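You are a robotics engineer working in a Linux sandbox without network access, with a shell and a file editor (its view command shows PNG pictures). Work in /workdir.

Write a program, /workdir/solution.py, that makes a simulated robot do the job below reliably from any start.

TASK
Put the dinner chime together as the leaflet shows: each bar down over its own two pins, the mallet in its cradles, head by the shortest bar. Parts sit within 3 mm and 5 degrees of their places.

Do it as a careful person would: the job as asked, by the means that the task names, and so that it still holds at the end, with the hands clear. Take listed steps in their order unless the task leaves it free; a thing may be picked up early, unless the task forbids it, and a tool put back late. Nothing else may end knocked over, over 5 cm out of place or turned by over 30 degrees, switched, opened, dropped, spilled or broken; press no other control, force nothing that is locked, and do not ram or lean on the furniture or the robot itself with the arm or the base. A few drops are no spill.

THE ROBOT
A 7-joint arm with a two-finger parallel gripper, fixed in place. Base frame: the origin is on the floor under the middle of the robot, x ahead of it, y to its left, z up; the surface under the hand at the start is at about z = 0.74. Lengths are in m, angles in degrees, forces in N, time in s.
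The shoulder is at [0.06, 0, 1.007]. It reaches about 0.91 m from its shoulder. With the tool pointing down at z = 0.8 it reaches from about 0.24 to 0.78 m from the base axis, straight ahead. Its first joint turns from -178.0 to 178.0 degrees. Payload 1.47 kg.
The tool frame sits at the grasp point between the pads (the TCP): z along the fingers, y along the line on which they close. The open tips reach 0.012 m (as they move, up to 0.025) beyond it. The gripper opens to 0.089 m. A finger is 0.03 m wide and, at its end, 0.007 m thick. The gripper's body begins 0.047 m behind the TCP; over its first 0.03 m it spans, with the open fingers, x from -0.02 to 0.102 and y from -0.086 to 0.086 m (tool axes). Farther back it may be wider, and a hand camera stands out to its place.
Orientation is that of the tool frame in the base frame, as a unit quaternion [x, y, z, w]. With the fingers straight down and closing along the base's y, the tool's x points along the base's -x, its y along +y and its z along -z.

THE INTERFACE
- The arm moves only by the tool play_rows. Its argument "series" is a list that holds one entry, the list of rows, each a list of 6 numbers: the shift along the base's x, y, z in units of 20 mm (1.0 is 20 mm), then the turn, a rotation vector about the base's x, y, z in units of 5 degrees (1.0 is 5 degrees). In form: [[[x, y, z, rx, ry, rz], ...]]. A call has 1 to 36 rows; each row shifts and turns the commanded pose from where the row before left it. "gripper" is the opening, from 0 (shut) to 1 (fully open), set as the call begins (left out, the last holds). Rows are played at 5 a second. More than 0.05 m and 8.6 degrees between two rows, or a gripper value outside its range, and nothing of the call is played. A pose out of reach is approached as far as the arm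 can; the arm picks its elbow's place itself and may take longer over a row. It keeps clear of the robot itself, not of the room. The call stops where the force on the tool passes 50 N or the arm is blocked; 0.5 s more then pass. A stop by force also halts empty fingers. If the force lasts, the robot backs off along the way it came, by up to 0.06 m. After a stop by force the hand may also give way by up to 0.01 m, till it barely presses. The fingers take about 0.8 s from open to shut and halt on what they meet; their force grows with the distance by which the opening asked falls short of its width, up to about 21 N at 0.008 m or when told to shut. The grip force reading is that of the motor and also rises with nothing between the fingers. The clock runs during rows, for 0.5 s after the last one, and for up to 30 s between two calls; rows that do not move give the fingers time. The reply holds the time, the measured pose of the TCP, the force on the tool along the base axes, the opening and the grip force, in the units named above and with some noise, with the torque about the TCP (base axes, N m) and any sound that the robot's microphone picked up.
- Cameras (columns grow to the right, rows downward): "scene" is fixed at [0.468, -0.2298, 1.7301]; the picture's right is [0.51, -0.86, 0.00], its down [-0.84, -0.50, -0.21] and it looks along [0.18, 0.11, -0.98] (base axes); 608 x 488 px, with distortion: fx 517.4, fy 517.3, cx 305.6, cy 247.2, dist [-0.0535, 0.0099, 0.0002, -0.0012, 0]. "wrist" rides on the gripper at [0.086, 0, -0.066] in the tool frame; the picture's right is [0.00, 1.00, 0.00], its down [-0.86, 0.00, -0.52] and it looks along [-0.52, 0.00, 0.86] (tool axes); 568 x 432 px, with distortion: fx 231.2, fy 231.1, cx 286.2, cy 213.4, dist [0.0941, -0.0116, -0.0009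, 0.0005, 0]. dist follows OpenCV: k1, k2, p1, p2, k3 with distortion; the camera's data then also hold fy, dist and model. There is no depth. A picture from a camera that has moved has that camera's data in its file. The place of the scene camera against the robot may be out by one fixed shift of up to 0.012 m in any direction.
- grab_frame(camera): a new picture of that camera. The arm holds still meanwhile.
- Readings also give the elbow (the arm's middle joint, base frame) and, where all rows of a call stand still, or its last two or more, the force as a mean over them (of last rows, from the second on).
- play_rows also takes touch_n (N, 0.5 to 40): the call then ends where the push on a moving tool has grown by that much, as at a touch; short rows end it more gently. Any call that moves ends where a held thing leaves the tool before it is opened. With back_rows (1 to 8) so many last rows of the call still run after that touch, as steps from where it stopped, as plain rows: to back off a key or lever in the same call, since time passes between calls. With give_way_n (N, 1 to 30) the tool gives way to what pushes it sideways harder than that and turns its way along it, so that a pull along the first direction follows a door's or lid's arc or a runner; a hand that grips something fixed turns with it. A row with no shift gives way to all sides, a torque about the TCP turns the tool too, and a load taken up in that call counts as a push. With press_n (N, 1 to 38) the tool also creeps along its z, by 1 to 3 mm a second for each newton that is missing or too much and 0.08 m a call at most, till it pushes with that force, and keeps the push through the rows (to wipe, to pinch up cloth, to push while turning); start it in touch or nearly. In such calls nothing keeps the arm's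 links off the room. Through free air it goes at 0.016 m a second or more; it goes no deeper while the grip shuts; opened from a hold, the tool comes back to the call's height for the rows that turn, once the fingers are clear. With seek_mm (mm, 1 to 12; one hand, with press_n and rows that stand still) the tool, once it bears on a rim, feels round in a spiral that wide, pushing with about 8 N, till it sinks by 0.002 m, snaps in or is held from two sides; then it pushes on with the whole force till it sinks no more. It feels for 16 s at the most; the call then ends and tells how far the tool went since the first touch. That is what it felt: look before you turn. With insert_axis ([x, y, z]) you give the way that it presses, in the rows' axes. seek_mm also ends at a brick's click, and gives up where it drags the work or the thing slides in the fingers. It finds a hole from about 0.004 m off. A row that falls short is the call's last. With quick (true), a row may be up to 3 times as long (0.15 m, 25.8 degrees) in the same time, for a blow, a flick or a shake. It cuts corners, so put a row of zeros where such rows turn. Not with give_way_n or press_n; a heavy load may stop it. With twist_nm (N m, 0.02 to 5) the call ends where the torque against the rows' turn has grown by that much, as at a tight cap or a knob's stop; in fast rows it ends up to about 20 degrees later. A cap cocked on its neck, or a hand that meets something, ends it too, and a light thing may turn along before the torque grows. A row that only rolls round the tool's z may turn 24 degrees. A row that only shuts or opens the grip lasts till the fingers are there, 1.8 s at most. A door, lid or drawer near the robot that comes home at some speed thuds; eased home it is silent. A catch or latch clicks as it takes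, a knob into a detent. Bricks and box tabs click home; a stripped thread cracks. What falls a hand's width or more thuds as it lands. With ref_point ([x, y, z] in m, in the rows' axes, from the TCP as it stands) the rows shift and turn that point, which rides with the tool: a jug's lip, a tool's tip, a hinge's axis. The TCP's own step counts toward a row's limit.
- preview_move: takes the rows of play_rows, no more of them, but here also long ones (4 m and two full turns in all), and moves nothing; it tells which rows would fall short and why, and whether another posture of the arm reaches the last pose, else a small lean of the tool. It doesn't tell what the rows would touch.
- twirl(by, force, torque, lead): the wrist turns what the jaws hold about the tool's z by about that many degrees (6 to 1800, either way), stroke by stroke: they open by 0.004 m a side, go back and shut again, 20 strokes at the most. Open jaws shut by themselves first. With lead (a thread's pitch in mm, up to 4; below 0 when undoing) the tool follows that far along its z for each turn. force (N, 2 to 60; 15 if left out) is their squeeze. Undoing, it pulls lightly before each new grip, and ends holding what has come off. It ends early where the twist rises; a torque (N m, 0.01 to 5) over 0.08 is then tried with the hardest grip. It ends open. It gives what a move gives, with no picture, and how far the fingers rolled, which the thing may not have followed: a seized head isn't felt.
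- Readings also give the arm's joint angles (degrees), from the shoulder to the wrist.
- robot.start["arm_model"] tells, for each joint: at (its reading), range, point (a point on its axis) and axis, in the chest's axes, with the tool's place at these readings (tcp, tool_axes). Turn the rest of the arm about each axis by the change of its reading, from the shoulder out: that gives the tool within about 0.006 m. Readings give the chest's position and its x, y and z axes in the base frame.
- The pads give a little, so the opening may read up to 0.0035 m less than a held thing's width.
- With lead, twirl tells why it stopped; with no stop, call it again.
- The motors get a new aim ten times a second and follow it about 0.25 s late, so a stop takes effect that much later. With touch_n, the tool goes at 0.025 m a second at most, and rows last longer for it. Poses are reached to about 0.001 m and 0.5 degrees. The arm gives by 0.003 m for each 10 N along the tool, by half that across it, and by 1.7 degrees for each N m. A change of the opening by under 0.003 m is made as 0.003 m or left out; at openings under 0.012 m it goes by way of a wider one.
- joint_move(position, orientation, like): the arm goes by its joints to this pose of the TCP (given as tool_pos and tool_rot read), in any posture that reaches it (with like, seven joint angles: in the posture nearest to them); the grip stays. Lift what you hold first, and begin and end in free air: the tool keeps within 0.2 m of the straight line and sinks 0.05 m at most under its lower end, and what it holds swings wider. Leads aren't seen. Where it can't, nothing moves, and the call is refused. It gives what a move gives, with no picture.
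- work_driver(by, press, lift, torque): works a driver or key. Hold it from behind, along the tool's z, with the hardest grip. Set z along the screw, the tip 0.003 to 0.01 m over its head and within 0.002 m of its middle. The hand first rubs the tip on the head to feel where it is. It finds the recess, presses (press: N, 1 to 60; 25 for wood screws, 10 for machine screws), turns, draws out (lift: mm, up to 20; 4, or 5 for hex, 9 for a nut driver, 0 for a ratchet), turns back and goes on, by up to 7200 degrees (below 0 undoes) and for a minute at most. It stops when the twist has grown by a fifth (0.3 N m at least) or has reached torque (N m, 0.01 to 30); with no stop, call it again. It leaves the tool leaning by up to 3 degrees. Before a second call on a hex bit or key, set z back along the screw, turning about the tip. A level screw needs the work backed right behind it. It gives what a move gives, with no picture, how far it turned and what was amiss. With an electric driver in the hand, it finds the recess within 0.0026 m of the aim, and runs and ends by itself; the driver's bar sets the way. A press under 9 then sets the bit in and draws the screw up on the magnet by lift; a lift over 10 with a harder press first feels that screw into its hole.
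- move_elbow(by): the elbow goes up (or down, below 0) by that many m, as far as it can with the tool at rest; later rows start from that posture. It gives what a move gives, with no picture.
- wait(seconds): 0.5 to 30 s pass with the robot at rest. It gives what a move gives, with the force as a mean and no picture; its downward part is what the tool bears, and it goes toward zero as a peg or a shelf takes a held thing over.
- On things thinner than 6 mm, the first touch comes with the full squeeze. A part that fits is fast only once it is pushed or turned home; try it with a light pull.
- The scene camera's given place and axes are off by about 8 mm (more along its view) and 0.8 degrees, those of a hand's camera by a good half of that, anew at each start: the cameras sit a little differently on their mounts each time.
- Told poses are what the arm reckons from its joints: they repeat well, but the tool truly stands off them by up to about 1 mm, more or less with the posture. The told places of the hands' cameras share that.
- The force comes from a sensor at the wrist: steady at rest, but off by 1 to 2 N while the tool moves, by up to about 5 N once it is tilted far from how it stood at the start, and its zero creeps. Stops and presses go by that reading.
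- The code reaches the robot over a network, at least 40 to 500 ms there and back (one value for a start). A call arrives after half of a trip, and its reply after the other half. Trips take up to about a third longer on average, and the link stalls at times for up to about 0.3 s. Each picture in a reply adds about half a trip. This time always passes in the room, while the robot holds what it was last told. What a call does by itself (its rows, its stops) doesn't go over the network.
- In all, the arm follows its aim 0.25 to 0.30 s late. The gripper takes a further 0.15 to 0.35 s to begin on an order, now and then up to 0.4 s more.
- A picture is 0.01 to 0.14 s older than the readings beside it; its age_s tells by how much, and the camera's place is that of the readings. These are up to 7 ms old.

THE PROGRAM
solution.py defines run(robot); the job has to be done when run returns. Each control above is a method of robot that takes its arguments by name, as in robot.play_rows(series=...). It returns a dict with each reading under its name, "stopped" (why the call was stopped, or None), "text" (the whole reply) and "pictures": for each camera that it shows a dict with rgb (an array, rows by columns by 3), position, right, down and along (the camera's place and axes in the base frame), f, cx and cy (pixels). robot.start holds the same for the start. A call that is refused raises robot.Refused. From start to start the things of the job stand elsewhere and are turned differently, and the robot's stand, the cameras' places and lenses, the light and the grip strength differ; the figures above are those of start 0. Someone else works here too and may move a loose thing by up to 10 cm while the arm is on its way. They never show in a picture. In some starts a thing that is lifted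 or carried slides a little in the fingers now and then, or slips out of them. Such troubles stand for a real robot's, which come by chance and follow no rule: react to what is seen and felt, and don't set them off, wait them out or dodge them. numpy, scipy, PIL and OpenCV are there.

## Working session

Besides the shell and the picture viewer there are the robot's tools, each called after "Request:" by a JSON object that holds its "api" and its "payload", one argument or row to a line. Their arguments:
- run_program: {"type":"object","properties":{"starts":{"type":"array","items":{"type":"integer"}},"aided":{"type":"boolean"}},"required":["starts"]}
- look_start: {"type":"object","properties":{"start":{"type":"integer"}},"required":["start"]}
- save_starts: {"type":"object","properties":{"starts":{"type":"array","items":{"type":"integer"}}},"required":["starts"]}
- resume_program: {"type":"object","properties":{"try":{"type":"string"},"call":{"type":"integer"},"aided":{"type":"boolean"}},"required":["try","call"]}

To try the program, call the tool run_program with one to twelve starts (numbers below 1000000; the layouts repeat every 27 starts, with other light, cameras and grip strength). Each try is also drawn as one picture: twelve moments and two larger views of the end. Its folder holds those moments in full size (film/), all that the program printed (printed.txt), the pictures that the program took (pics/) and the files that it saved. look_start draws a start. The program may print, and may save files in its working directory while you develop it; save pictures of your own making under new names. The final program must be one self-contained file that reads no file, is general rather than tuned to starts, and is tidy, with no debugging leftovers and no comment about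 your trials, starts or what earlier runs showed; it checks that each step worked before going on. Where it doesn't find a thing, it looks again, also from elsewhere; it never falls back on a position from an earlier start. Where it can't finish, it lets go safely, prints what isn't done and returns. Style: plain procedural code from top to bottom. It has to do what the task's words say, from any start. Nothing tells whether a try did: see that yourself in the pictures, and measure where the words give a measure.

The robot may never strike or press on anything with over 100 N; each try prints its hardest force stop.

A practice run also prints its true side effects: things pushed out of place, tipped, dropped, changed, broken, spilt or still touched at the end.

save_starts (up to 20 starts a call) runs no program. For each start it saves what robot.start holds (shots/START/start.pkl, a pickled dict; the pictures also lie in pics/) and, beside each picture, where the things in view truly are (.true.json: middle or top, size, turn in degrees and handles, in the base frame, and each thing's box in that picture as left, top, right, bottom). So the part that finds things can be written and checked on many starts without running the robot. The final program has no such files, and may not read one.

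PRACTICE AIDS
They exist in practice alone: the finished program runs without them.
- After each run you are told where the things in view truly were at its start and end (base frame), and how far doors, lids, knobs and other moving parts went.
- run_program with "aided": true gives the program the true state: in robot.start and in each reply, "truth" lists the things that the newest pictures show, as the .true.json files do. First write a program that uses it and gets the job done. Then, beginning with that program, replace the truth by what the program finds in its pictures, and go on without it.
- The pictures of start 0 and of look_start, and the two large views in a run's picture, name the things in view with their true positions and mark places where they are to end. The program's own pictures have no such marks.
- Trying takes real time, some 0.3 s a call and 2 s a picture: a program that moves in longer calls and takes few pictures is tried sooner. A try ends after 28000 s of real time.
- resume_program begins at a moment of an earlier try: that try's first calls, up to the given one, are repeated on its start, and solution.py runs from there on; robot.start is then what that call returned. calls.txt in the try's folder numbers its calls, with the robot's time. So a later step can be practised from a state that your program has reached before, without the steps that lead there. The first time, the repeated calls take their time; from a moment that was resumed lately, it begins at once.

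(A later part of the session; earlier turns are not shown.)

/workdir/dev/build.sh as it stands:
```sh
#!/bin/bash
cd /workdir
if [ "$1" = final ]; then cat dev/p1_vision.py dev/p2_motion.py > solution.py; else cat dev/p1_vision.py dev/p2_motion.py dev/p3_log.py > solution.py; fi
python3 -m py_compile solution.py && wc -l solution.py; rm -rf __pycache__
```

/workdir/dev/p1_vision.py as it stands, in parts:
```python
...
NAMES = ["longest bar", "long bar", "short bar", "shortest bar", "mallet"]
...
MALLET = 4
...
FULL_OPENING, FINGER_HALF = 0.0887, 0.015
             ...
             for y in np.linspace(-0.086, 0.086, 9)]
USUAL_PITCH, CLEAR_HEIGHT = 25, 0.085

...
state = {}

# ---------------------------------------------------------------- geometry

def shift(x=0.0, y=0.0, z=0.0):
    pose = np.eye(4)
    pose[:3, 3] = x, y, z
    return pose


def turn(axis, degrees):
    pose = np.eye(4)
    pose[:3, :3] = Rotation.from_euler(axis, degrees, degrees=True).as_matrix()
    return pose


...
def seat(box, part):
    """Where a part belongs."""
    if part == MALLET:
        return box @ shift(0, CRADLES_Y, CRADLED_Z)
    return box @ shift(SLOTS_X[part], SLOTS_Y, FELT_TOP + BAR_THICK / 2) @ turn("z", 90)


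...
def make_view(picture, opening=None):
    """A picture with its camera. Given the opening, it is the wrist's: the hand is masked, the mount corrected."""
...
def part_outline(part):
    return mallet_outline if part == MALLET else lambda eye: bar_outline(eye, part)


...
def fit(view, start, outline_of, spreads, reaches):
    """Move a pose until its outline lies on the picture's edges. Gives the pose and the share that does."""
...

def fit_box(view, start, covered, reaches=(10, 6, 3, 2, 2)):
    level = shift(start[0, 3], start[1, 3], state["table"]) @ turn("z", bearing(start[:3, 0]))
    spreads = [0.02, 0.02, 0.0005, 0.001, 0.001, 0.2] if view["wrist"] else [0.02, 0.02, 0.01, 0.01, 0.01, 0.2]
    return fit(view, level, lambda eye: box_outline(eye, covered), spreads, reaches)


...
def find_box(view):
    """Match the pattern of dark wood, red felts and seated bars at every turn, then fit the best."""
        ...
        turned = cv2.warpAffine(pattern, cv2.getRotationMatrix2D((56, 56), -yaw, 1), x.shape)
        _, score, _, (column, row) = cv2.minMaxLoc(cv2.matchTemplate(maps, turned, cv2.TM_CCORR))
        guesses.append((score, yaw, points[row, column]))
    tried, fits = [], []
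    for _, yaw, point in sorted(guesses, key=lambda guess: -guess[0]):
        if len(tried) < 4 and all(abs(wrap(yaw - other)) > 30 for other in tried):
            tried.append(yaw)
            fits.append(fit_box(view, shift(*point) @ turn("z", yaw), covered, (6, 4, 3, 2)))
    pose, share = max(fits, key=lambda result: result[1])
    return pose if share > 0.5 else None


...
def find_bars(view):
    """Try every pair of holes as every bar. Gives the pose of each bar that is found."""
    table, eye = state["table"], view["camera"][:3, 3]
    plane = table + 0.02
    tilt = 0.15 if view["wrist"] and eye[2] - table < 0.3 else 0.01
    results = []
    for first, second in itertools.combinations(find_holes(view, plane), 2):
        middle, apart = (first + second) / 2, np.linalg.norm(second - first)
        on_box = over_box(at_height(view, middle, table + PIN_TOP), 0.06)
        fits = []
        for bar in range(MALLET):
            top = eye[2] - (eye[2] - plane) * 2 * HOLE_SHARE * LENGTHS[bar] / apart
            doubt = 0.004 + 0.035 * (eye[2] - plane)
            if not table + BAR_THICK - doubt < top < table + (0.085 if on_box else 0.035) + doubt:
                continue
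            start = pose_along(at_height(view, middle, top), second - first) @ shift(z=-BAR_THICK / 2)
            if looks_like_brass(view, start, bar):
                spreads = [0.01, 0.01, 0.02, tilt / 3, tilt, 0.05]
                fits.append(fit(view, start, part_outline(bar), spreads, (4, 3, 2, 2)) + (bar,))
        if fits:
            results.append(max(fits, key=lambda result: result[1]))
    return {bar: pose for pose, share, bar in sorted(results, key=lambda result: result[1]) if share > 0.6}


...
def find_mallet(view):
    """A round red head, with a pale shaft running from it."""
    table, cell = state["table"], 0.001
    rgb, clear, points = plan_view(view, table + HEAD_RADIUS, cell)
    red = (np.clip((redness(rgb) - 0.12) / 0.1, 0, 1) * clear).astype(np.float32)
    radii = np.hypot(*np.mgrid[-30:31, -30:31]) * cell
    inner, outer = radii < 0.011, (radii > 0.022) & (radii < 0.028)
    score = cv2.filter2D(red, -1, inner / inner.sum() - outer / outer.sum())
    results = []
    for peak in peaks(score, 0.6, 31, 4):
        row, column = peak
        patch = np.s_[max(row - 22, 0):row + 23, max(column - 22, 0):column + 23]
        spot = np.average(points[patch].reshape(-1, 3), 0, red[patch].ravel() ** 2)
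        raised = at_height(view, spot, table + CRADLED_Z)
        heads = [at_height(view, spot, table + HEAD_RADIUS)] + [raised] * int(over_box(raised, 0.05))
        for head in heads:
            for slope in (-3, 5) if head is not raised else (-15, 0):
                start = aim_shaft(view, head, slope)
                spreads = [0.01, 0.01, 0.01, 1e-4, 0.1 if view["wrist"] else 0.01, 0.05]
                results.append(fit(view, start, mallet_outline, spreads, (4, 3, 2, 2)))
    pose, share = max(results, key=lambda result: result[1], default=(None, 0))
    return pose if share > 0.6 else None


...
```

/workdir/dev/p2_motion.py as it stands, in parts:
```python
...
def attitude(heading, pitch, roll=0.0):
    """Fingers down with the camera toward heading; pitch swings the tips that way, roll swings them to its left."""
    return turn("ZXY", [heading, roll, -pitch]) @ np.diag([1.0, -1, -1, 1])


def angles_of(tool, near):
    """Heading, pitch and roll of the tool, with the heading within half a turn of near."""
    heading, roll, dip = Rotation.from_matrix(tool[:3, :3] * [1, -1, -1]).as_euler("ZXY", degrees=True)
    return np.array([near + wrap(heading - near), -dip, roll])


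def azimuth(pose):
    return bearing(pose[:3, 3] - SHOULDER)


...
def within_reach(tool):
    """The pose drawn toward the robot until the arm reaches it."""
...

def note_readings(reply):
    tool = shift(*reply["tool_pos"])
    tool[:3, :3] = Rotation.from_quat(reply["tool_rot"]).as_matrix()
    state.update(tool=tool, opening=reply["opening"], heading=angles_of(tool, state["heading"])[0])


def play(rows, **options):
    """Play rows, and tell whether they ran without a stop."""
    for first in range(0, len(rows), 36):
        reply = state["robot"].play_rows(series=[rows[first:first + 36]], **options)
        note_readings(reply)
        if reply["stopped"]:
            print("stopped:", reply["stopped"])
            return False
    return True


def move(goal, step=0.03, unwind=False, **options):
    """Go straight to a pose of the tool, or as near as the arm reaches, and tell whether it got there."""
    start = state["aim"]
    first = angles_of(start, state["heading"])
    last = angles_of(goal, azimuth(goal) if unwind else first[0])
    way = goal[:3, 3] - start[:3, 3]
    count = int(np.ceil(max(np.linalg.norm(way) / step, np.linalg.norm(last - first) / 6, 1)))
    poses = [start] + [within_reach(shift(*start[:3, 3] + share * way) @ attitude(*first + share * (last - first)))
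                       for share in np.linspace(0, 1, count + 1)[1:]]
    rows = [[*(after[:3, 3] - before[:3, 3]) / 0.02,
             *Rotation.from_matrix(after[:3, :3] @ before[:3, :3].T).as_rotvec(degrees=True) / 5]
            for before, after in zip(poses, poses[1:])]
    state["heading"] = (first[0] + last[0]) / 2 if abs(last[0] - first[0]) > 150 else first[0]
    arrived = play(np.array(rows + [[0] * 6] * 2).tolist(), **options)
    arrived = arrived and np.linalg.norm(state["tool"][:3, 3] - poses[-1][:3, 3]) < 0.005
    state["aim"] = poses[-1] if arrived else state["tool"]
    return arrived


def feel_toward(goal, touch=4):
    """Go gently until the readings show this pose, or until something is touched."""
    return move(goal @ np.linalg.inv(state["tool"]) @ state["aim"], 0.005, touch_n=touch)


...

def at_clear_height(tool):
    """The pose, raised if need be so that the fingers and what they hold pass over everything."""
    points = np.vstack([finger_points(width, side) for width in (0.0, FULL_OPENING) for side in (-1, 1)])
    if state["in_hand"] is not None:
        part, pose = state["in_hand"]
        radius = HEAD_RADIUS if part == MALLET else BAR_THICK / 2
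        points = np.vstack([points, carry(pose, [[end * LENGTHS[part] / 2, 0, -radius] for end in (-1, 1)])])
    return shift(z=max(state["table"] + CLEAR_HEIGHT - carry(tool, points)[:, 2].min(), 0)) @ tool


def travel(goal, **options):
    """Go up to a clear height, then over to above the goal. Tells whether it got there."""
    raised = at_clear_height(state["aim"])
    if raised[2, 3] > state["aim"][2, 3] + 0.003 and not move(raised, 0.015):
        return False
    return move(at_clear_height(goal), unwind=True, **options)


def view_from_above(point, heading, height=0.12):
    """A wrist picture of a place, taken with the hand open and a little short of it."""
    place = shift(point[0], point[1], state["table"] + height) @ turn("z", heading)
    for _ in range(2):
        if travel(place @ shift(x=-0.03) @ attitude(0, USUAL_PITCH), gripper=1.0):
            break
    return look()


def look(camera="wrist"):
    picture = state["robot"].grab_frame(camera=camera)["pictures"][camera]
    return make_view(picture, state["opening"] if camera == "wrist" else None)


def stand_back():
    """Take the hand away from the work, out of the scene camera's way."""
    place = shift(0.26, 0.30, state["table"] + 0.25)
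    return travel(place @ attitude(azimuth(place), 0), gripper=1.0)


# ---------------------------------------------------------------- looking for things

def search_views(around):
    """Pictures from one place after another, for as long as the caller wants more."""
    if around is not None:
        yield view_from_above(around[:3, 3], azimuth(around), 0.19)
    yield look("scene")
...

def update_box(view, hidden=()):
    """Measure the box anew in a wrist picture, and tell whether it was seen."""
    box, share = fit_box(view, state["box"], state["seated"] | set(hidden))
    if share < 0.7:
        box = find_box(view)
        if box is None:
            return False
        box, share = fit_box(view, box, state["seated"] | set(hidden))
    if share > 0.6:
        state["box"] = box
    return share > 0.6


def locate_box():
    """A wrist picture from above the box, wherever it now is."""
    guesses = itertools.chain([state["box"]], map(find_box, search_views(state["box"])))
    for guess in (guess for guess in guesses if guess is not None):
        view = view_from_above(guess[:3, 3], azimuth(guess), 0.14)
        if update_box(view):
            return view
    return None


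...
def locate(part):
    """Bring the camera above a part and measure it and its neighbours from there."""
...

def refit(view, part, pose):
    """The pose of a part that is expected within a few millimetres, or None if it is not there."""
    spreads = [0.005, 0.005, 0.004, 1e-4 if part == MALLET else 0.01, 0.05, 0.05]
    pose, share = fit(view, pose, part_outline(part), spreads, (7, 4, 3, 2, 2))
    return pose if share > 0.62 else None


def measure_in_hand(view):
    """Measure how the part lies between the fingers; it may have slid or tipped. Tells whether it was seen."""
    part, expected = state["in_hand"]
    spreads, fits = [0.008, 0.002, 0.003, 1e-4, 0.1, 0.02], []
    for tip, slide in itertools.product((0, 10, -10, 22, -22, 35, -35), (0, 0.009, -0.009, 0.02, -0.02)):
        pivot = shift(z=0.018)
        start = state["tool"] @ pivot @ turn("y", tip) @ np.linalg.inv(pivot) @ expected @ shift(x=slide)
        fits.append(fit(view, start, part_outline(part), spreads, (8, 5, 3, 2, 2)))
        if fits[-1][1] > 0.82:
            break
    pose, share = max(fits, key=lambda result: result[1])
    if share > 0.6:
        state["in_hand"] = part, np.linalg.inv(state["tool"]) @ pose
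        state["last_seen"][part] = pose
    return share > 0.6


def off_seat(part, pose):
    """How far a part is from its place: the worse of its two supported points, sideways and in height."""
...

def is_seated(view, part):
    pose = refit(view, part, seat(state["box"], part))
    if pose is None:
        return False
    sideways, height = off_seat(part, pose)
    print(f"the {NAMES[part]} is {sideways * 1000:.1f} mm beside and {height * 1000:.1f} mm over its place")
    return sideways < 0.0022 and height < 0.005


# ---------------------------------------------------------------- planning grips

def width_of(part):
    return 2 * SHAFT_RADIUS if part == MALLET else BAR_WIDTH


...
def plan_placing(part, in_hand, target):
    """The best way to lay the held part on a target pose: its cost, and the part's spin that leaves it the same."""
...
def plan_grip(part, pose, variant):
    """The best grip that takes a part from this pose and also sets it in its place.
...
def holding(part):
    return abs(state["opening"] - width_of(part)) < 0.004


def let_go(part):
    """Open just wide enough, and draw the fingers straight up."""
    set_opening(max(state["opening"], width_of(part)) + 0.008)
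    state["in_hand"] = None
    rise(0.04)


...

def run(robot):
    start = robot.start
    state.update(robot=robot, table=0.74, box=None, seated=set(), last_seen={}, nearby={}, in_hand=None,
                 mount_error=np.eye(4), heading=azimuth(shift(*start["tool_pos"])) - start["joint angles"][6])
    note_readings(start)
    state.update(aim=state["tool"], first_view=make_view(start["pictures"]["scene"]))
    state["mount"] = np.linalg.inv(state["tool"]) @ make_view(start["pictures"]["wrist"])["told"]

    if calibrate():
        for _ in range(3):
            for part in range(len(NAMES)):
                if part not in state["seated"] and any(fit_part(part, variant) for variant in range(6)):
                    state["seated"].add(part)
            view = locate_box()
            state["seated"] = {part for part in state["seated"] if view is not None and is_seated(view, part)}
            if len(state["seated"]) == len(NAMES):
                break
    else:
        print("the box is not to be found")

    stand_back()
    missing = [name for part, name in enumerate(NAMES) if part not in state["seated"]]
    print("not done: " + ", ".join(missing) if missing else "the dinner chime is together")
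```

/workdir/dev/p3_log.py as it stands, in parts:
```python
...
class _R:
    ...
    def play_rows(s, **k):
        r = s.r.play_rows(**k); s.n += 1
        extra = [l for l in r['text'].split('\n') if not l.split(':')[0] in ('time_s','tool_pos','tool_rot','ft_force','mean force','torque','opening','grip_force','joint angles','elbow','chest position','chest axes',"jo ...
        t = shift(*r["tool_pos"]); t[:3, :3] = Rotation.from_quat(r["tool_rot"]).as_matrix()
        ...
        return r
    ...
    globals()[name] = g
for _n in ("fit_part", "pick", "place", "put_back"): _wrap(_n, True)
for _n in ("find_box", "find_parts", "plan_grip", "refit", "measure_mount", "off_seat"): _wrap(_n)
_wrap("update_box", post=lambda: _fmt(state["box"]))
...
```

View /workdir/dev/a.png

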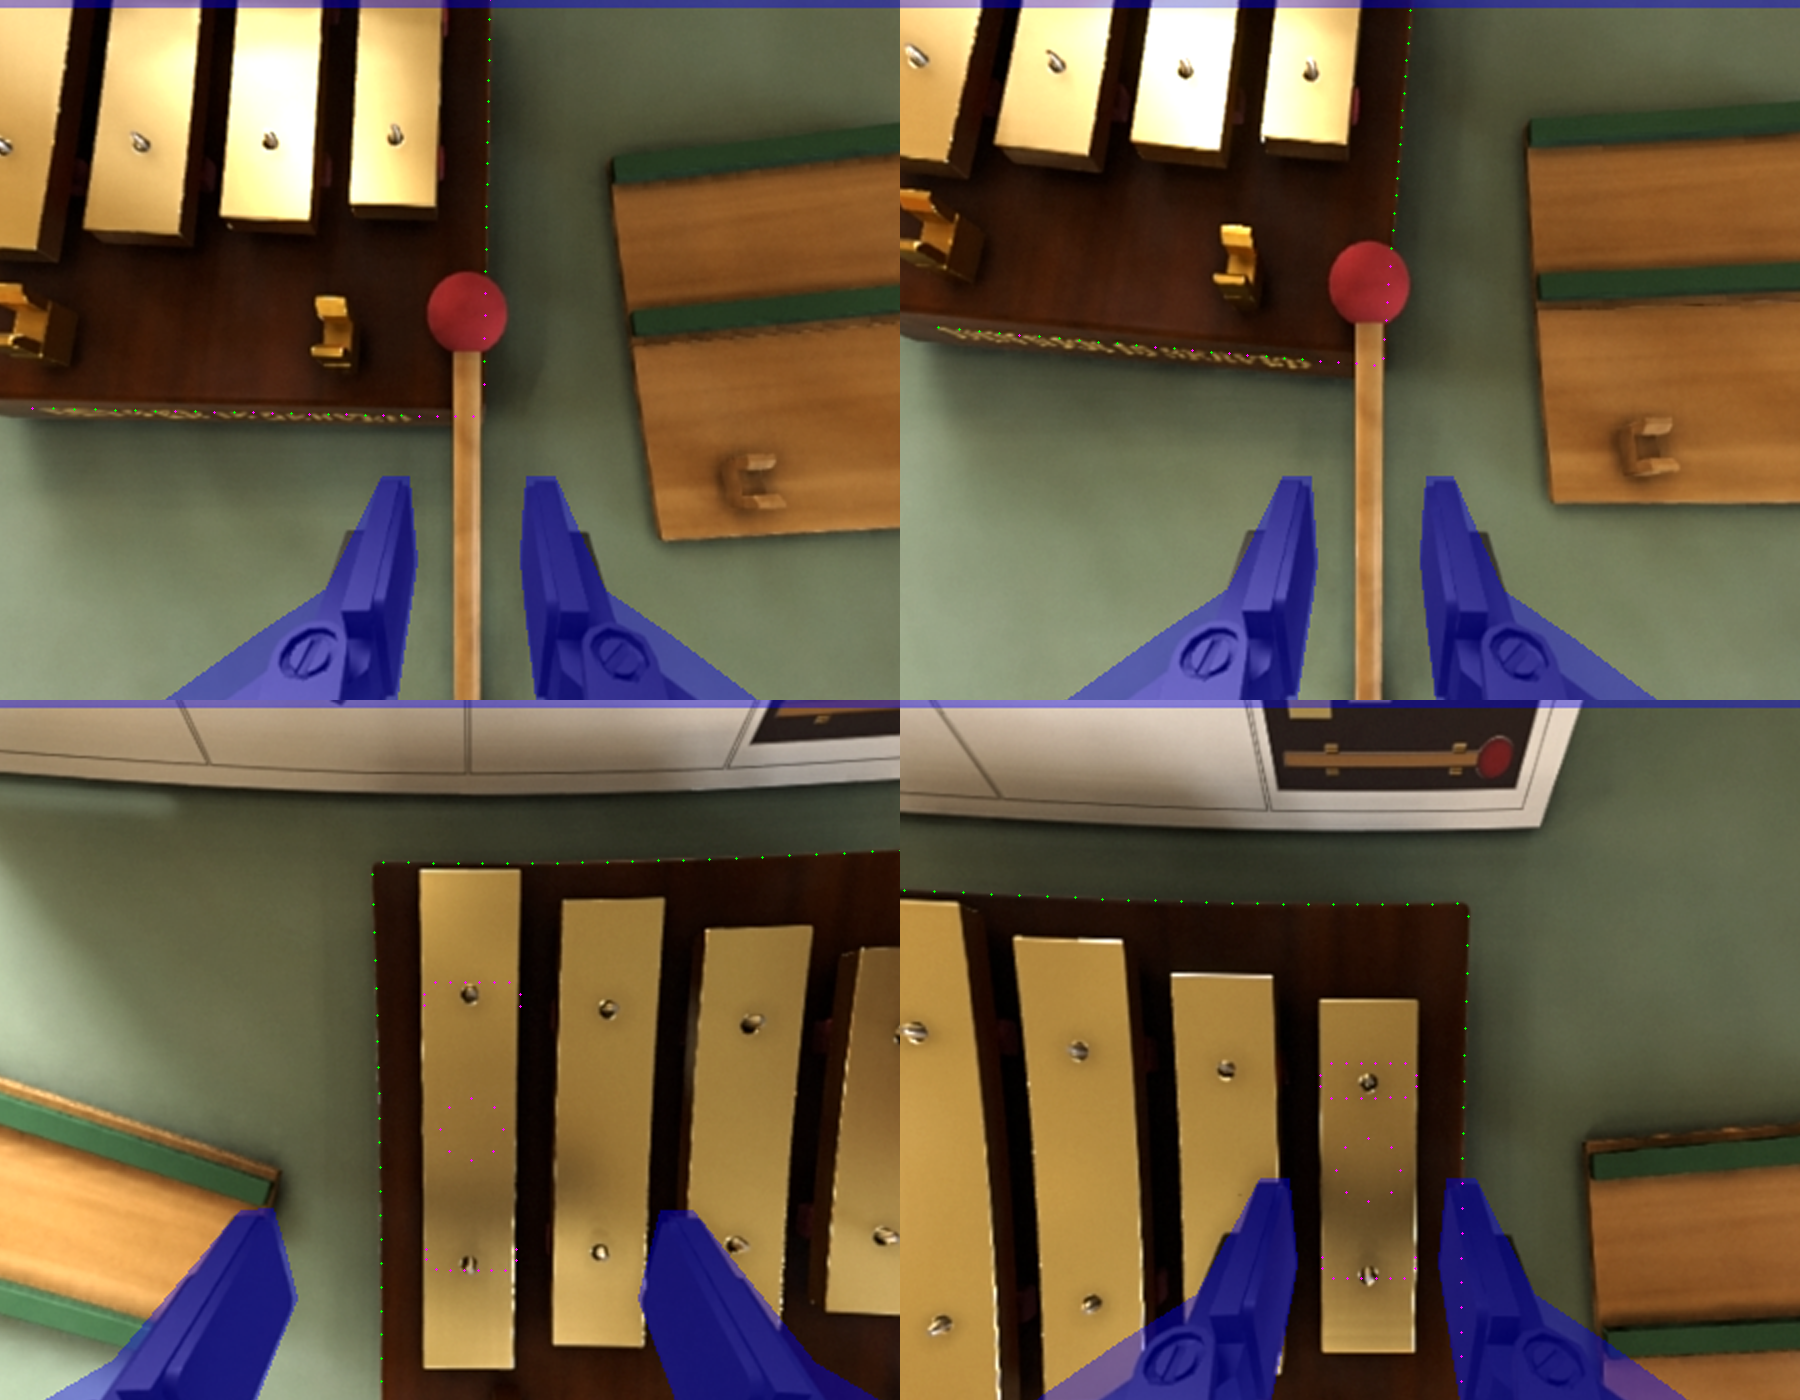

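```bash
cd /workdir && cp dev/p2_motion.py dev/p2_old.py && python3 - <<'E'
p='dev/p1_vision.py'; s=open(p).read()
s=s.replace("def fit_box(view, start, covered, reaches=(10, 6, 3, 2, 2)):","def fit_box(view, start, covered, reaches):")
s=s.replace("USUAL_PITCH, CLEAR_HEIGHT = 25, 0.085","USUAL_PITCH, CLEAR_HEIGHT, HOVER = 25, 0.085, 0.020")
s=s.replace('''def fit_box(view, start''','''def best_of(fits):
    return max(fits, key=lambda result: result[1], default=(None, 0.0))


def fit_box(view, start''')
s=s.replace("pose, share = max(fits, key=lambda result: result[1])","pose, share = best_of(fits)")
s=s.replace("results.append(max(fits, key=lambda result: result[1]))","results.append(best_of(fits))")
s=s.replace("pose, share = max(results, key=lambda result: result[1], default=(None, 0))","pose, share = best_of(results)")
open(p,'w').write(s)

p='dev/p2_motion.py'; s=open(p).read()
def sub(start,end,new):
    global s
    a=s.index(start); b=s.index(end,a) if end else len(s)
    s=s[:a]+new+s[b:]
sub("def note_readings","def at_clear_height",'''def note_readings(reply):
    tool = shift(*reply["tool_pos"])
    tool[:3, :3] = Rotation.from_quat(reply["tool_rot"]).as_matrix()
    state.update(tool=tool, heading=angles_of(tool, state["heading"])[0], opening=reply["opening"],
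                 joints=np.array(reply["joint angles"]))


def play(rows, **options):
    """Play rows, and tell whether they all ran as asked."""
    for first in range(0, len(rows), 36):
        try:
            reply = state["robot"].play_rows(series=[rows[first:first + 36]], **options)
        except state["robot"].Refused as refusal:
            print("a move was refused:", refusal)
            return False
        note_readings(reply)
        if reply["stopped"] or "out of reach" in reply["text"]:
            return False
    return True


def move(goal, step=0.03, unwind=False, **options):
    """Go straight to a pose of the tool, or as near as the arm reaches, and tell whether it got there."""
    start = state["tool"]
    first = angles_of(start, state["heading"])
    last = angles_of(goal, azimuth(goal) if unwind else first[0])
    way = goal[:3, 3] - start[:3, 3]
    count = int(np.ceil(max(np.linalg.norm(way) / step, np.linalg.norm(last - first) / 6, 1)))
    poses = [start] + [within_reach(shift(*start[:3, 3] + share * way) @ attitude(*first + share * (last - first)))
                       for share in np.linspace(0, 1, count + 1)[1:]]
    rows = [[*(after[:3, 3] - before[:3, 3]) / 0.02,
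             *Rotation.from_matrix(after[:3, :3] @ before[:3, :3].T).as_rotvec(degrees=True) / 5]
            for before, after in zip(poses, poses[1:])]
    state["heading"] = (first[0] + last[0]) / 2
    rows += [[0] * 6] * max(2, 6 - count)
    return play(np.array(rows).tolist(), **options) and np.linalg.norm((state["tool"] - poses[-1])[:3, 3]) < 0.005


def feel_toward(goal, touch=4, **options):
    """Go gently to a pose, or until something is touched."""
    return move(goal, 0.005, touch_n=touch, **options)


def rise(by):
    return move(shift(z=by) @ state["tool"], 0.012)


def set_opening(opening):
    play([[0.0] * 6] * 3, gripper=min(opening / FULL_OPENING, 1.0))


''')
sub("def travel","def look(",'''def travel(goal, **options):
    """Go up to a clear height, then over to above the goal. Tells whether it got there."""
    raised = at_clear_height(state["tool"])
    if raised[2, 3] > state["tool"][2, 3] + 0.003 and not move(raised, 0.015):
        return False
    return move(at_clear_height(goal), unwind=True, **options)


def is_above(goal):
    """Whether the tool stands nearly over a pose, and is turned nearly like it."""
    return np.linalg.norm((goal - state["tool"])[:2, 3]) < 0.012 and goal[:3, 0] @ state["tool"][:3, 0] > 0.98


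def relax_arm():
    """If the arm has wound itself up, give it its natural posture back, high above the table."""
    place = shift(0.42, -0.15, state["table"] + 0.28)
    tool = place @ attitude(azimuth(place), 0)
    if np.abs(state["joints"][2::2]).max() > 110 and travel(tool):
        try:
            note_readings(state["robot"].joint_move(
                position=tool[:3, 3].tolist(), orientation=Rotation.from_matrix(tool[:3, :3]).as_quat().tolist(),
                like=[float(azimuth(place)), 0, 0, 105, 0, 75, 0]))
        except state["robot"].Refused as refusal:
            print("the arm keeps its posture:", refusal)


def view_from_above(point, heading, height=0.12):
    """A wrist picture of a place, taken with the hand open and a little short of it."""
    place = shift(point[0], point[1], state["table"] + height) @ turn("z", heading)
    travel(place @ shift(x=-0.03) @ attitude(0, USUAL_PITCH), gripper=1.0)
    return look()


''')
sub("def update_box","def locate_box",'''def update_box(view, hidden=()):
    """Measure the box anew in a wrist picture, and tell whether it was seen."""
    covered = state["seated"] | set(hidden)
    fits = [fit_box(view, state["box"], covered, (3, 2, 2))]
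    if fits[0][1] < 0.85:
        starts = [start for start in (state["box"], find_box(view)) if start is not None]
        fits += [fit_box(view, start @ shift(y=aside), covered, (6, 3, 2, 2))
                 for start in starts for aside in (0, -0.006, 0.006)]
    box, share = best_of(fits)
    if share > 0.6:
        state["box"] = box
    return share > 0.6


''')
s=s.replace("pose, share = max(fits, key=lambda result: result[1])","pose, share = best_of(fits)")
sub("def refit","def measure_in_hand",'''def refit(view, part, pose):
    """The pose of a part that is expected within a few millimetres, or None if it is not there."""
    height, roll, tilt = (0.001, 1e-4, 0.015) if part == MALLET else (0.004, 0.01, 0.05)
    pose, share = fit(view, pose, part_outline(part), [0.005, 0.005, height, roll, tilt, 0.05], (7, 4, 3, 2, 2))
    return pose if share > 0.62 else None


''')
s=s.replace("spreads, fits = [0.008, 0.002, 0.003, 1e-4, 0.1, 0.02], []","spreads, fits = [0.008, 0.002, 0.001 if part == MALLET else 0.003, 1e-4, 0.1, 0.02], []")
sub("def is_seated","# ------",'''def is_seated(view, part):
    """Whether a part is seen in its place. The pins leave a bar no play, but the mallet may lie too far along."""
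    pose = refit(view, part, seat(state["box"], part))
    if pose is None:
        return False
    sideways, height = off_seat(part, pose)
    return sideways < (0.0022 if part == MALLET else 0.004) and height < 0.006


''')
sub("def let_go","def run(",'''def held_pose():
    return state["tool"] @ state["in_hand"][1]


def let_go(part):
    """Open just wide enough, and draw the fingers straight up."""
    state["last_seen"][part], state["in_hand"] = held_pose(), None
    set_opening(max(state["opening"], width_of(part)) + 0.008)
    rise(0.04)


def pick(part, pose, variant):
    """Come down on a part, looking again on the way, and lift it. Tells whether it is in the hand."""
    for height in (0.05, 0.03):
        plan = plan_grip(part, pose, variant)
        if plan is None:
            print(f"no grip reaches the {NAMES[part]}")
            return False
        tool, opening, in_hand = plan
        if not (is_above(tool) or travel(tool, gripper=opening / FULL_OPENING)):
            return False
        if not feel_toward(shift(z=height) @ tool, gripper=opening / FULL_OPENING):
            return False
        pose = refit(look(), part, pose)
        if pose is None:
            print(f"the {NAMES[part]} is not where it was")
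            return False
        state["last_seen"][part] = pose
    feel_toward(tool)
    seen = refit(look(), part, pose)
    if seen is None or np.linalg.norm((seen - pose)[:2, 3]) > 0.004 or state["tool"][2, 3] - tool[2, 3] > 0.005:
        print(f"the fingers did not get down round the {NAMES[part]}")
        return False
    set_opening(0.0)
    state.update(taken_from=tool @ in_hand, in_hand=(part, np.linalg.inv(state["tool"]) @ tool @ in_hand))
    return holding(part) and rise(0.025) and check_load(part, False)


def check_load(part, with_box=True):
    """Measure the held part and the box anew, and tell whether both were seen."""
    if not holding(part):
        print(f"the {NAMES[part]} slipped out of the fingers")
        return False
    view = look()
    if not measure_in_hand(view) or with_box and not update_box(view, [part]):
        print(f"the {NAMES[part]} or the box is not to be seen")
        return False
    return True


def line_up(part):
    """Bring the held part just over its place, by the wrist picture. Gives the tool's pose that sets it in."""
    for tolerance in np.linspace(0.0004, 0.0018, 8):
        place, in_hand = seat(state["box"], part), state["in_hand"][1]
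        spin = plan_placing(part, in_hand, place)[1]
        if spin is None:
            print(f"the {NAMES[part]} cannot be set in as it lies in the hand")
            return None
        tool = place @ spin @ np.linalg.inv(in_hand)
        sideways, height = off_seat(part, held_pose())
        if sideways < tolerance and height < HOVER + 0.004:
            return tool
        if is_above(tool):
            feel_toward(shift(z=HOVER) @ tool)
        else:
            travel(tool)
        if not check_load(part):
            return None
    print(f"the {NAMES[part]} does not come into line")
    return None


def set_in(part):
    """Lower the held part into its place until it touches. Tells whether it is seen to be down."""
    for touch in (3, 5, 8):
        tool = line_up(part)
        if tool is None:
            return False
        feel_toward(shift(z=-0.003) @ tool, touch)
        if not check_load(part):
            return False
        sideways, height = off_seat(part, held_pose())
        if sideways < 0.002 and height < 0.007:
            return True
        rise(max(HOVER - height, 0.005))
        if not check_load(part):
            return False
    print(f"the {NAMES[part]} does not go down")
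    return False


def put_back(part):
    """Lay the held part down where it was taken from, or right below if the arm does not get there."""
    tool = within_reach(state["taken_from"] @ np.linalg.inv(state["in_hand"][1]))
    there = is_above(tool) or travel(tool)
    if state["opening"] > 0.005:
        drop = state["tool"][2, 3] - (tool[2, 3] - 0.004 if there else state["table"])
        feel_toward(shift(z=-drop) @ state["tool"], 3)
    let_go(part)


def fit_part(part, variant):
    """One attempt at getting a part to its place. Tells whether it is seen to sit there."""
    relax_arm()
    if variant and locate_box() is None:
        print("the box is not to be found")
        return False
    pose = locate(part)
    if pose is None:
        print(f"the {NAMES[part]} is not to be found")
        return False
    if off_seat(part, pose)[0] < 0.005 and is_seated(look(), part):
        return True
    if pick(part, pose, variant) and set_in(part):
        let_go(part)
        view = look()
        return update_box(view, [part]) and is_seated(view, part)
    if state["in_hand"] is not None and state["opening"] > 0.005:
        put_back(part)
    elif state["in_hand"] is not None:
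        state["last_seen"][part], state["in_hand"] = held_pose(), None
    return False


''')
s=s.replace('''state.update(aim=state["tool"], first_view=make_view(start["pictures"]["scene"]))''','''state["first_view"] = make_view(start["pictures"]["scene"])''')
open(p,'w').write(s)
p='dev/p3_log.py'; s=open(p).read()
s=s.replace('("fit_part", "pick", "place", "put_back")','("fit_part", "pick", "set_in", "put_back")').replace('"measure_mount", "off_seat")','"measure_mount", "off_seat", "is_seated")')
open(p,'w').write(s)
E
grep -n "aim\b" dev/p2_motion.py; dev/build.sh
```

```text
1049 solution.py
```

Request:
{"api": "run_program", "payload": {
  "starts": [0,23,12,5],
  "aided": true
}}

```text
start 0: the program ran to its end; ended at 198 s after 121 calls; force stops 0; side effects: none; picture: runs/007_start0/film.png
truly, at the start (base frame, m): dinner chime box middle [0.637, -0.178, 0.772], turned -91.0 degrees; longest chime bar middle [0.697, -0.474, 0.756], turned -86.0 degrees; long chime bar middle [0.683, 0.01, 0.756], turned -111.0 degrees; short chime bar middle [0.692, -0.404, 0.756], turned -86.0 degrees; shortest chime bar middle [0.708, 0.075, 0.756], turned -111.0 degrees; chime mallet middle [0.439, -0.37, 0.75], turned 79.0 degrees; right bar rest middle [0.65, -0.442, 0.754], turned -86.0 degrees
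truly, at the end (base frame, m): dinner chime box middle [0.637, -0.178, 0.772], turned -91.0 degrees; longest chime bar middle [0.659, -0.109, 0.794], turned -91.0 degrees; long chime bar middle [0.658, -0.155, 0.794], turned -91.0 degrees; short chime bar middle [0.658, -0.201, 0.794], turned -91.0 degrees; shortest chime bar middle [0.656, -0.248, 0.794], turned -92.0 degrees; chime mallet middle [0.546, -0.175, 0.8], turned -91.0 degrees
] op 0.0099 J [-51, 26, 28, 108, 9, 58, -120] 
    #113 picture wrist
      TRUTH chime mallet ([0.545, -0.175, 0.82], -91.0, 9)
  measure_in_hand = True (-0.0174, -0.0003, 0.0145) tip -22.2 <0.5451 -0.1758 0.8200 | -91.3 -0.4 0.2> (0.0s)
  update_box = True <0.6368 -0.1784 0.7392 | -91.5 0.0 -0.0> (0.0s)
  off_seat = (0.0005, 0.0211)  (0.0s)
    #114 t183 rows7 {'touch_n': 3} <0.5457 -0.1649 0.8205 | 88.9 22.2 0.4> F [-0.3, 0.0, -1.1] op 0.0099 J [-51, 29, 27, 108, 9, 56, -120] ["stopped in row 6: the force on the tool changed by as much as was asked; the commanded pose now lies on the row's line, as far along as the tool got"]
    #115 picture wrist
      TRUTH chime mallet ([0.545, -0.175, 0.801], -91.0, 9)
  measure_in_hand = True (-0.0170, -0.0002, 0.0148) tip -22.0 <0.5452 -0.1751 0.8004 | -91.2 0.1 -0.1> (0.0s)
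  update_box = True <0.6368 -0.1784 0.7392 | -91.5 0.0 -0.0> (0.0s)
  off_seat = (0.0011, 0.0013)  (0.0s)
  set_in = True  (0.3s)
    #116 t186 rows3 {'gripper': 0.21} <0.5457 -0.1651 0.8208 | 88.9 22.3 0.3> F [-0.2, -0.11, -0.74] op 0.018 J [-51, 29, 27, 108, 9, 56, -120] 
    #117 t188 rows6 {} <0.5458 -0.1653 0.8610 | 88.9 22.3 0.3> F [-0.25, -0.15, -0.69] op 0.018 J [-51, 25, 28, 106, 10, 61, -119] 
    #118 picture wrist
  update_box = True <0.6370 -0.1784 0.7391 | -91.4 0.0 0.0> (0.0s)
  refit = <0.5452 -0.1749 0.7988 | -91.3 -0.1 0.0>  (0.0s)
  off_seat = (0.0013, 0.0004)  (0.0s)
  is_seated = True  (0.0s)
  fit_part = True  (1.8s)
    #119 t193 rows20 {'gripper': 1.0} <0.6087 -0.1689 0.8790 | -17.2 25.1 -0.1> F [-0.15, 0.54, 0.44] op 0.0887 J [-18, 13, 1, 126, -1, 16, 1] 
    #120 picture wrist
  update_box = True <0.6375 -0.1780 0.7389 | -91.4 -0.0 0.0> (0.0s)
  refit = <0.6598 -0.1093 0.7948 | -1.1 -0.1 -0.1>  (0.0s)
  off_seat = (0.0008, 0.0015)  (0.0s)
  is_seated = True  (0.0s)
  refit = <0.6591 -0.1555 0.7949 | -1.4 0.6 0.4>  (0.0s)
  off_seat = (0.0010, 0.0019)  (0.0s)
  is_seated = True  (0.0s)
  refit = <0.6579 -0.2008 0.7950 | -1.5 0.3 -0.2>  (0.0s)
  off_seat = (0.0012, 0.0018)  (0.0s)
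  is_seated = True  (0.0s)
  refit = <0.6560 -0.2480 0.7945 | -1.5 -0.8 0.0>  (0.0s)
  off_seat = (0.0006, 0.0015)  (0.0s)
  is_seated = True  (0.0s)
  refit = <0.5453 -0.1745 0.7995 | -91.4 0.2 0.0>  (0.0s)
  off_seat = (0.0013, 0.0007)  (0.0s)
  is_seated = True  (0.0s)
    #121 t198 rows22 {'gripper': 1.0} <0.2601 0.2994 0.9887 | 56.5 -0.1 0.3> F [-0.18, 0.13, 0.23] op 0.0887 J [16, -27, 34, 134, 16, 70, -15] 
the dinner chime is together

start 23: the program ran to its end; ended at 454 s after 251 calls; force stops 0; side effects: none; picture: runs/007_start23/film.png
truly, at the start (base frame, m): dinner chime box middle [0.65, -0.211, 0.772], turned -91.0 degrees; longest chime bar middle [0.751, -0.476, 0.756], turned -57.0 degrees; long chime bar middle [0.685, -0.04, 0.756], turned -92.0 degrees; short chime bar middle [0.713, -0.417, 0.756], turned -57.0 degrees; shortest chime bar middle [0.687, 0.03, 0.756], turned -92.0 degrees; chime mallet middle [0.406, -0.326, 0.75], turned -106.0 degrees; left bar rest middle [0.686, -0.005, 0.746], turned -92.0 degrees
truly, at the end (base frame, m): dinner chime box middle [0.56, -0.214, 0.772], turned -91.0 degrees; longest chime bar middle [0.582, -0.145, 0.794], turned -91.0 degrees; long chime bar middle [0.58, -0.192, 0.794], turned -90.0 degrees; short chime bar middle [0.579, -0.238, 0.794], turned -92.0 degrees; shortest chime bar middle [0.579, -0.283, 0.794], turned -91.0 degrees; chime mallet middle [0.468, -0.214, 0.8], turned -91.0 degrees
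, -91.0, 12)
  measure_in_hand = True (-0.0237, 0.0003, 0.0172) tip 23.7 <0.4678 -0.2128 0.8199 | -91.1 0.5 0.3> (0.0s)
  update_box = True <0.5599 -0.2151 0.7402 | -91.2 0.0 -0.0> (0.0s)
  off_seat = (0.0005, 0.0201)  (0.0s)
    #244 t440 rows7 {'touch_n': 3} <0.4677 -0.2289 0.8244 | -91.1 23.7 0.1> F [-0.68, 0.51, 2.63] op 0.0101 J [-14, 9, -10, 135, -39, 33, 101] ["stopped in row 7: the force on the tool changed by as much as was asked; the commanded pose now lies on the row's line, as far along as the tool got"]
    #245 picture wrist
      TRUTH chime mallet ([0.468, -0.214, 0.8], -91.0, 12)
  measure_in_hand = True (-0.0236, 0.0003, 0.0173) tip 22.1 <0.4678 -0.2142 0.7991 | -91.1 -1.6 0.1> (0.0s)
  update_box = True <0.5600 -0.2153 0.7400 | -91.1 0.0 0.0> (0.0s)
  off_seat = (0.0008, 0.0024)  (0.0s)
  set_in = True  (1.6s)
    #246 t442 rows3 {'gripper': 0.21} <0.4677 -0.2289 0.8244 | -91.1 23.7 0.1> F [0.17, -0.06, -0.2] op 0.0188 J [-14, 9, -10, 135, -39, 33, 101] 
    #247 t444 rows6 {} <0.4676 -0.2290 0.8645 | -91.1 23.7 0.1> F [-0.17, 0.13, -0.14] op 0.0188 J [-14, 4, -9, 134, -35, 39, 96] 
    #248 picture wrist
      TRUTH chime mallet ([0.468, -0.214, 0.8], -91.0, 10)
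  find_box = <0.5602 -0.2151 0.7402 | -91.1 0.0 0.0>  (0.5s)
  update_box = True <0.5602 -0.2151 0.7401 | -91.1 0.0 0.0> (0.6s)
  refit = <0.4677 -0.2140 0.8005 | -91.2 -0.4 0.0>  (0.0s)
  off_seat = (0.0009, 0.0008)  (0.0s)
  is_seated = True  (0.0s)
  fit_part = True  (4.4s)
    #249 t448 rows14 {'gripper': 1.0} <0.5323 -0.2038 0.8796 | -23.3 24.9 -0.1> F [-0.03, 0.0, 0.0] op 0.0888 J [-21, 4, -3, 139, 0, 13, 0] 
    #250 picture wrist
  update_box = True <0.5599 -0.2145 0.7398 | -91.3 0.0 -0.0> (0.0s)
  refit = <0.5817 -0.1452 0.7949 | -1.2 0.1 -0.0>  (0.0s)
  off_seat = (0.0008, 0.0006)  (0.0s)
  is_seated = True  (0.0s)
  refit = <0.5802 -0.1917 0.7948 | 0.1 1.1 0.5>  (0.0s)
  off_seat = (0.0013, 0.0012)  (0.0s)
  is_seated = True  (0.0s)
  refit = <0.5788 -0.2380 0.7949 | -2.4 0.3 -0.1>  (0.0s)
  off_seat = (0.0010, 0.0008)  (0.0s)
  is_seated = True  (0.0s)
  refit = <0.5780 -0.2836 0.7944 | -0.9 -0.4 -0.1>  (0.0s)
  off_seat = (0.0007, 0.0004)  (0.0s)
  is_seated = True  (0.0s)
  refit = <0.4671 -0.2138 0.8001 | -91.0 -0.1 -0.0>  (0.0s)
  off_seat = (0.0017, 0.0003)  (0.0s)
  is_seated = True  (0.0s)
    #251 t454 rows22 {'gripper': 1.0} <0.2601 0.3000 0.9900 | 56.3 0.1 0.1> F [-0.36, -0.26, 0.03] op 0.0888 J [21, -26, 31, 135, 14, 69, -13] 
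the dinner chime is together

start 12: the program ran to its end; ended at 299 s after 190 calls; force stops 0; side effects: none; picture: runs/007_start12/film.png
truly, at the start (base frame, m): dinner chime box middle [0.569, -0.333, 0.772], turned 90.0 degrees; longest chime bar middle [0.673, -0.609, 0.756], turned -79.0 degrees; long chime bar middle [0.484, -0.165, 0.756], turned -93.0 degrees; short chime bar middle [0.659, -0.54, 0.756], turned -79.0 degrees; shortest chime bar middle [0.488, -0.096, 0.756], turned -93.0 degrees; chime mallet middle [0.404, -0.603, 0.75], turned 67.0 degrees; left bar rest middle [0.486, -0.13, 0.746], turned -93.0 degrees; right bar rest middle [0.622, -0.583, 0.754], turned -79.0 degrees
truly, at the end (base frame, m): dinner chime box middle [0.569, -0.333, 0.772], turned 90.0 degrees; longest chime bar middle [0.55, -0.403, 0.794], turned -90.0 degrees; long chime bar middle [0.55, -0.356, 0.794], turned -90.0 degrees; short chime bar middle [0.549, -0.311, 0.794], turned -89.0 degrees; shortest chime bar middle [0.548, -0.264, 0.794], turned -90.0 degrees; chime mallet middle [0.661, -0.332, 0.8], turned 90.0 degrees
 0.45, 0.44] op 0.0888 J [16, 22, -49, 122, 41, 22, -30] 
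    #184 picture wrist
  find_box = <0.5688 -0.3324 0.7405 | 90.3 -0.0 -0.0>  (0.6s)
  update_box = True <0.5688 -0.3324 0.7405 | 90.3 -0.0 -0.0> (0.7s)
  refit = <0.5520 -0.4035 0.7934 | 178.4 -4.8 -0.1>  (0.0s)
  off_seat = (0.0045, 0.0055)  (0.0s)
  is_seated = False  (0.0s)
  refit = <0.5495 -0.3551 0.7961 | -179.9 -0.3 0.2>  (0.0s)
  off_seat = (0.0008, 0.0013)  (0.0s)
  is_seated = True  (0.0s)
  refit = <0.5497 -0.3097 0.7956 | -179.3 -1.0 -0.2>  (0.0s)
  off_seat = (0.0011, 0.0012)  (0.0s)
  is_seated = True  (0.0s)
  refit = <0.5488 -0.2632 0.7961 | -179.8 -0.1 -0.2>  (0.0s)
  off_seat = (0.0005, 0.0012)  (0.0s)
  is_seated = True  (0.0s)
  refit = <0.6613 -0.3322 0.8000 | 90.5 -0.9 -0.0>  (0.0s)
  off_seat = (0.0007, 0.0014)  (0.0s)
  is_seated = True  (0.0s)
>> fit_part (0, 0)
    #185 t289 rows8 {'gripper': 1.0} <0.5207 -0.4019 0.8605 | 0.1 25.0 -0.1> F [0.26, 0.34, 0.15] op 0.0888 J [-16, 28, -33, 107, 53, 41, -82] 
    #186 picture wrist
  find_box = <0.5692 -0.3326 0.7406 | 90.2 0.0 0.0>  (0.5s)
  update_box = True <0.5692 -0.3326 0.7406 | 90.2 0.0 0.0> (0.6s)
  find_parts = {0:<0.5500 -0.4026 0.7959 | 0.2 0.1 -0.6>, 3:<0.5491 -0.2631 0.7954 | -179.8 -0.3 0.8>}  (0.4s)
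  off_seat = (0.0012, 0.0009)  (0.0s)
    #187 picture wrist
  refit = <0.5503 -0.4026 0.7958 | -179.7 -0.5 -0.0>  (0.0s)
  off_seat = (0.0013, 0.0011)  (0.0s)
  is_seated = True  (0.0s)
  fit_part = True  (1.1s)
    #188 t293 rows8 {'gripper': 1.0} <0.5436 -0.3164 0.8817 | -33.2 25.1 0.0> F [0.02, 0.62, 0.27] op 0.0888 J [17, 22, -50, 122, 40, 22, -29] 
    #189 picture wrist
  update_box = True <0.5689 -0.3326 0.7406 | 90.3 -0.0 -0.0> (0.0s)
  refit = <0.5521 -0.4038 0.7933 | 178.5 -4.8 -0.2>  (0.0s)
  off_seat = (0.0045, 0.0057)  (0.0s)
  is_seated = False  (0.0s)
  refit = <0.5496 -0.3553 0.7962 | -179.8 -0.1 0.1>  (0.0s)
  off_seat = (0.0008, 0.0012)  (0.0s)
  is_seated = True  (0.0s)
  refit = <0.5498 -0.3098 0.7957 | -179.3 -0.9 -0.2>  (0.0s)
  off_seat = (0.0011, 0.0012)  (0.0s)
  is_seated = True  (0.0s)
  refit = <0.5488 -0.2634 0.7964 | -179.9 -0.1 -0.2>  (0.0s)
  off_seat = (0.0005, 0.0014)  (0.0s)
  is_seated = True  (0.0s)
  refit = <0.6614 -0.3323 0.8001 | 90.5 -1.0 -0.0>  (0.0s)
  off_seat = (0.0007, 0.0014)  (0.0s)
  is_seated = True  (0.0s)
    #190 t299 rows25 {'gripper': 1.0} <0.2608 0.3003 0.9892 | 56.4 -0.4 0.1> F [-0.16, 0.44, 0.09] op 0.0888 J [65, -22, -8, 135, -3, 67, 3] 
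not done: longest bar

start 5: the program ran to its end; ended at 786 s after 350 calls; force stops 0; side effects: none; picture: runs/007_start5/film.png
truly, at the start (base frame, m): dinner chime box middle [0.497, -0.173, 0.772], turned 177.0 degrees; longest chime bar middle [0.7, -0.462, 0.756], turned -82.0 degrees; long chime bar middle [0.652, 0.026, 0.756], turned -115.0 degrees; short chime bar middle [0.69, -0.393, 0.756], turned -82.0 degrees; shortest chime bar middle [0.682, 0.09, 0.756], turned -115.0 degrees; chime mallet middle [0.581, -0.464, 0.763], turned -82.0 degrees
truly, at the end (base frame, m): dinner chime box middle [0.497, -0.173, 0.772], turned 177.0 degrees; longest chime bar middle [0.565, -0.197, 0.794], turned 177.0 degrees; long chime bar middle [0.519, -0.195, 0.794], turned 177.0 degrees; short chime bar middle [0.474, -0.192, 0.794], turned 177.0 degrees; shortest chime bar middle [0.427, -0.189, 0.794], turned 177.0 degrees; chime mallet middle [0.582, -0.464, 0.763], turned -81.0 degrees
590)  (0.0s)
>> pick (4, <0.5827 -0.4643 0.7492 | -81.7 -9.3 -0.1>, 4)
  plan_grip = (<0.5822 -0.4606 0.7669 | 98.3 0.7 0.1>, 0.0303, <-0.0039 0.0000 0.0177 | -180.0 -10.0 0.0>)  (0.6s)
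    #342 t764 rows33 {'gripper': np.float64(0.34)} <0.5801 -0.4428 0.8564 | -17.9 16.7 -0.1> F [-0.4, -1.3, 0.9] op 0.0304 J [-175, -80, 90, 82, 95, 83, -60] ['out of reach, approached as far as the arm can: row 12 (row 12: joint 1 at its end (1 is at the shoulder); short by 0.001 m and 5.0 degrees)']
  pick = False  (0.7s)
  fit_part = False  (1.2s)
>> fit_part (4, 5)
    #343 t768 rows13 {'gripper': 1.0} <0.4703 -0.1626 0.8792 | -21.6 24.8 -0.1> F [-0.95, -1.16, 0.97] op 0.0888 J [-108, -84, 76, 146, 95, 78, -55] 
    #344 picture wrist
  update_box = True <0.4981 -0.1729 0.7393 | 176.8 0.0 0.0> (0.0s)
    #345 t772 rows13 {'gripper': 1.0} <0.5783 -0.4337 0.8597 | -81.9 25.0 0.3> F [0.33, -0.23, 0.41] op 0.0888 J [-164, -89, 84, 88, 85, 71, 11] 
    #346 picture wrist
  find_parts = {4:<0.5825 -0.4644 0.7490 | -81.6 -9.2 -0.1>}  (0.3s)
  off_seat = (0.4591, 0.0587)  (0.0s)
>> pick (4, <0.5825 -0.4644 0.7490 | -81.6 -9.2 -0.1>, 5)
  plan_grip = (<0.5792 -0.4418 0.7668 | 98.4 5.8 0.1>, 0.0303, <-0.0249 0.0000 0.0153 | -180.0 -15.0 0.0>)  (0.7s)
    #347 t777 rows33 {'gripper': np.float64(0.34)} <0.5780 -0.4369 0.8560 | -10.2 17.6 0.1> F [-0.5, -1.4, 0.9] op 0.0304 J [-175, -80, 90, 83, 96, 85, -69] ['out of reach, approached as far as the arm can: row 13 (row 13: joint 1 at its end (1 is at the shoulder); short by 0.001 m and 4.0 degrees)']
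  pick = False  (0.8s)
  fit_part = False  (1.2s)
    #348 t781 rows12 {'gripper': 1.0} <0.4702 -0.1624 0.8801 | -21.4 25.2 -0.1> F [-1.22, -1.04, 1.16] op 0.0888 J [-108, -84, 76, 146, 96, 78, -56] 
    #349 picture wrist
  update_box = True <0.4983 -0.1730 0.7394 | 176.8 0.0 0.0> (0.0s)
  refit = <0.5664 -0.1967 0.7943 | -94.0 -1.4 0.1>  (0.0s)
  off_seat = (0.0010, 0.0015)  (0.0s)
  is_seated = True  (0.0s)
  refit = <0.5202 -0.1947 0.7956 | -93.5 -0.2 0.0>  (0.0s)
  off_seat = (0.0005, 0.0019)  (0.0s)
  is_seated = True  (0.0s)
  refit = <0.4748 -0.1913 0.7957 | -93.0 -0.9 -0.3>  (0.0s)
  off_seat = (0.0009, 0.0024)  (0.0s)
  is_seated = True  (0.0s)
  refit = <0.4256 -0.1890 0.7960 | -93.2 -0.8 0.1>  (0.0s)
  off_seat = (0.0027, 0.0026)  (0.0s)
  is_seated = True  (0.0s)
    #350 t786 rows20 {'gripper': 1.0} <0.2592 0.3008 0.9892 | 56.5 -0.1 0.2> F [0.18, -0.11, 0.56] op 0.0888 J [-61, -103, 44, 126, 71, 135, -65] 
not done: mallet
```

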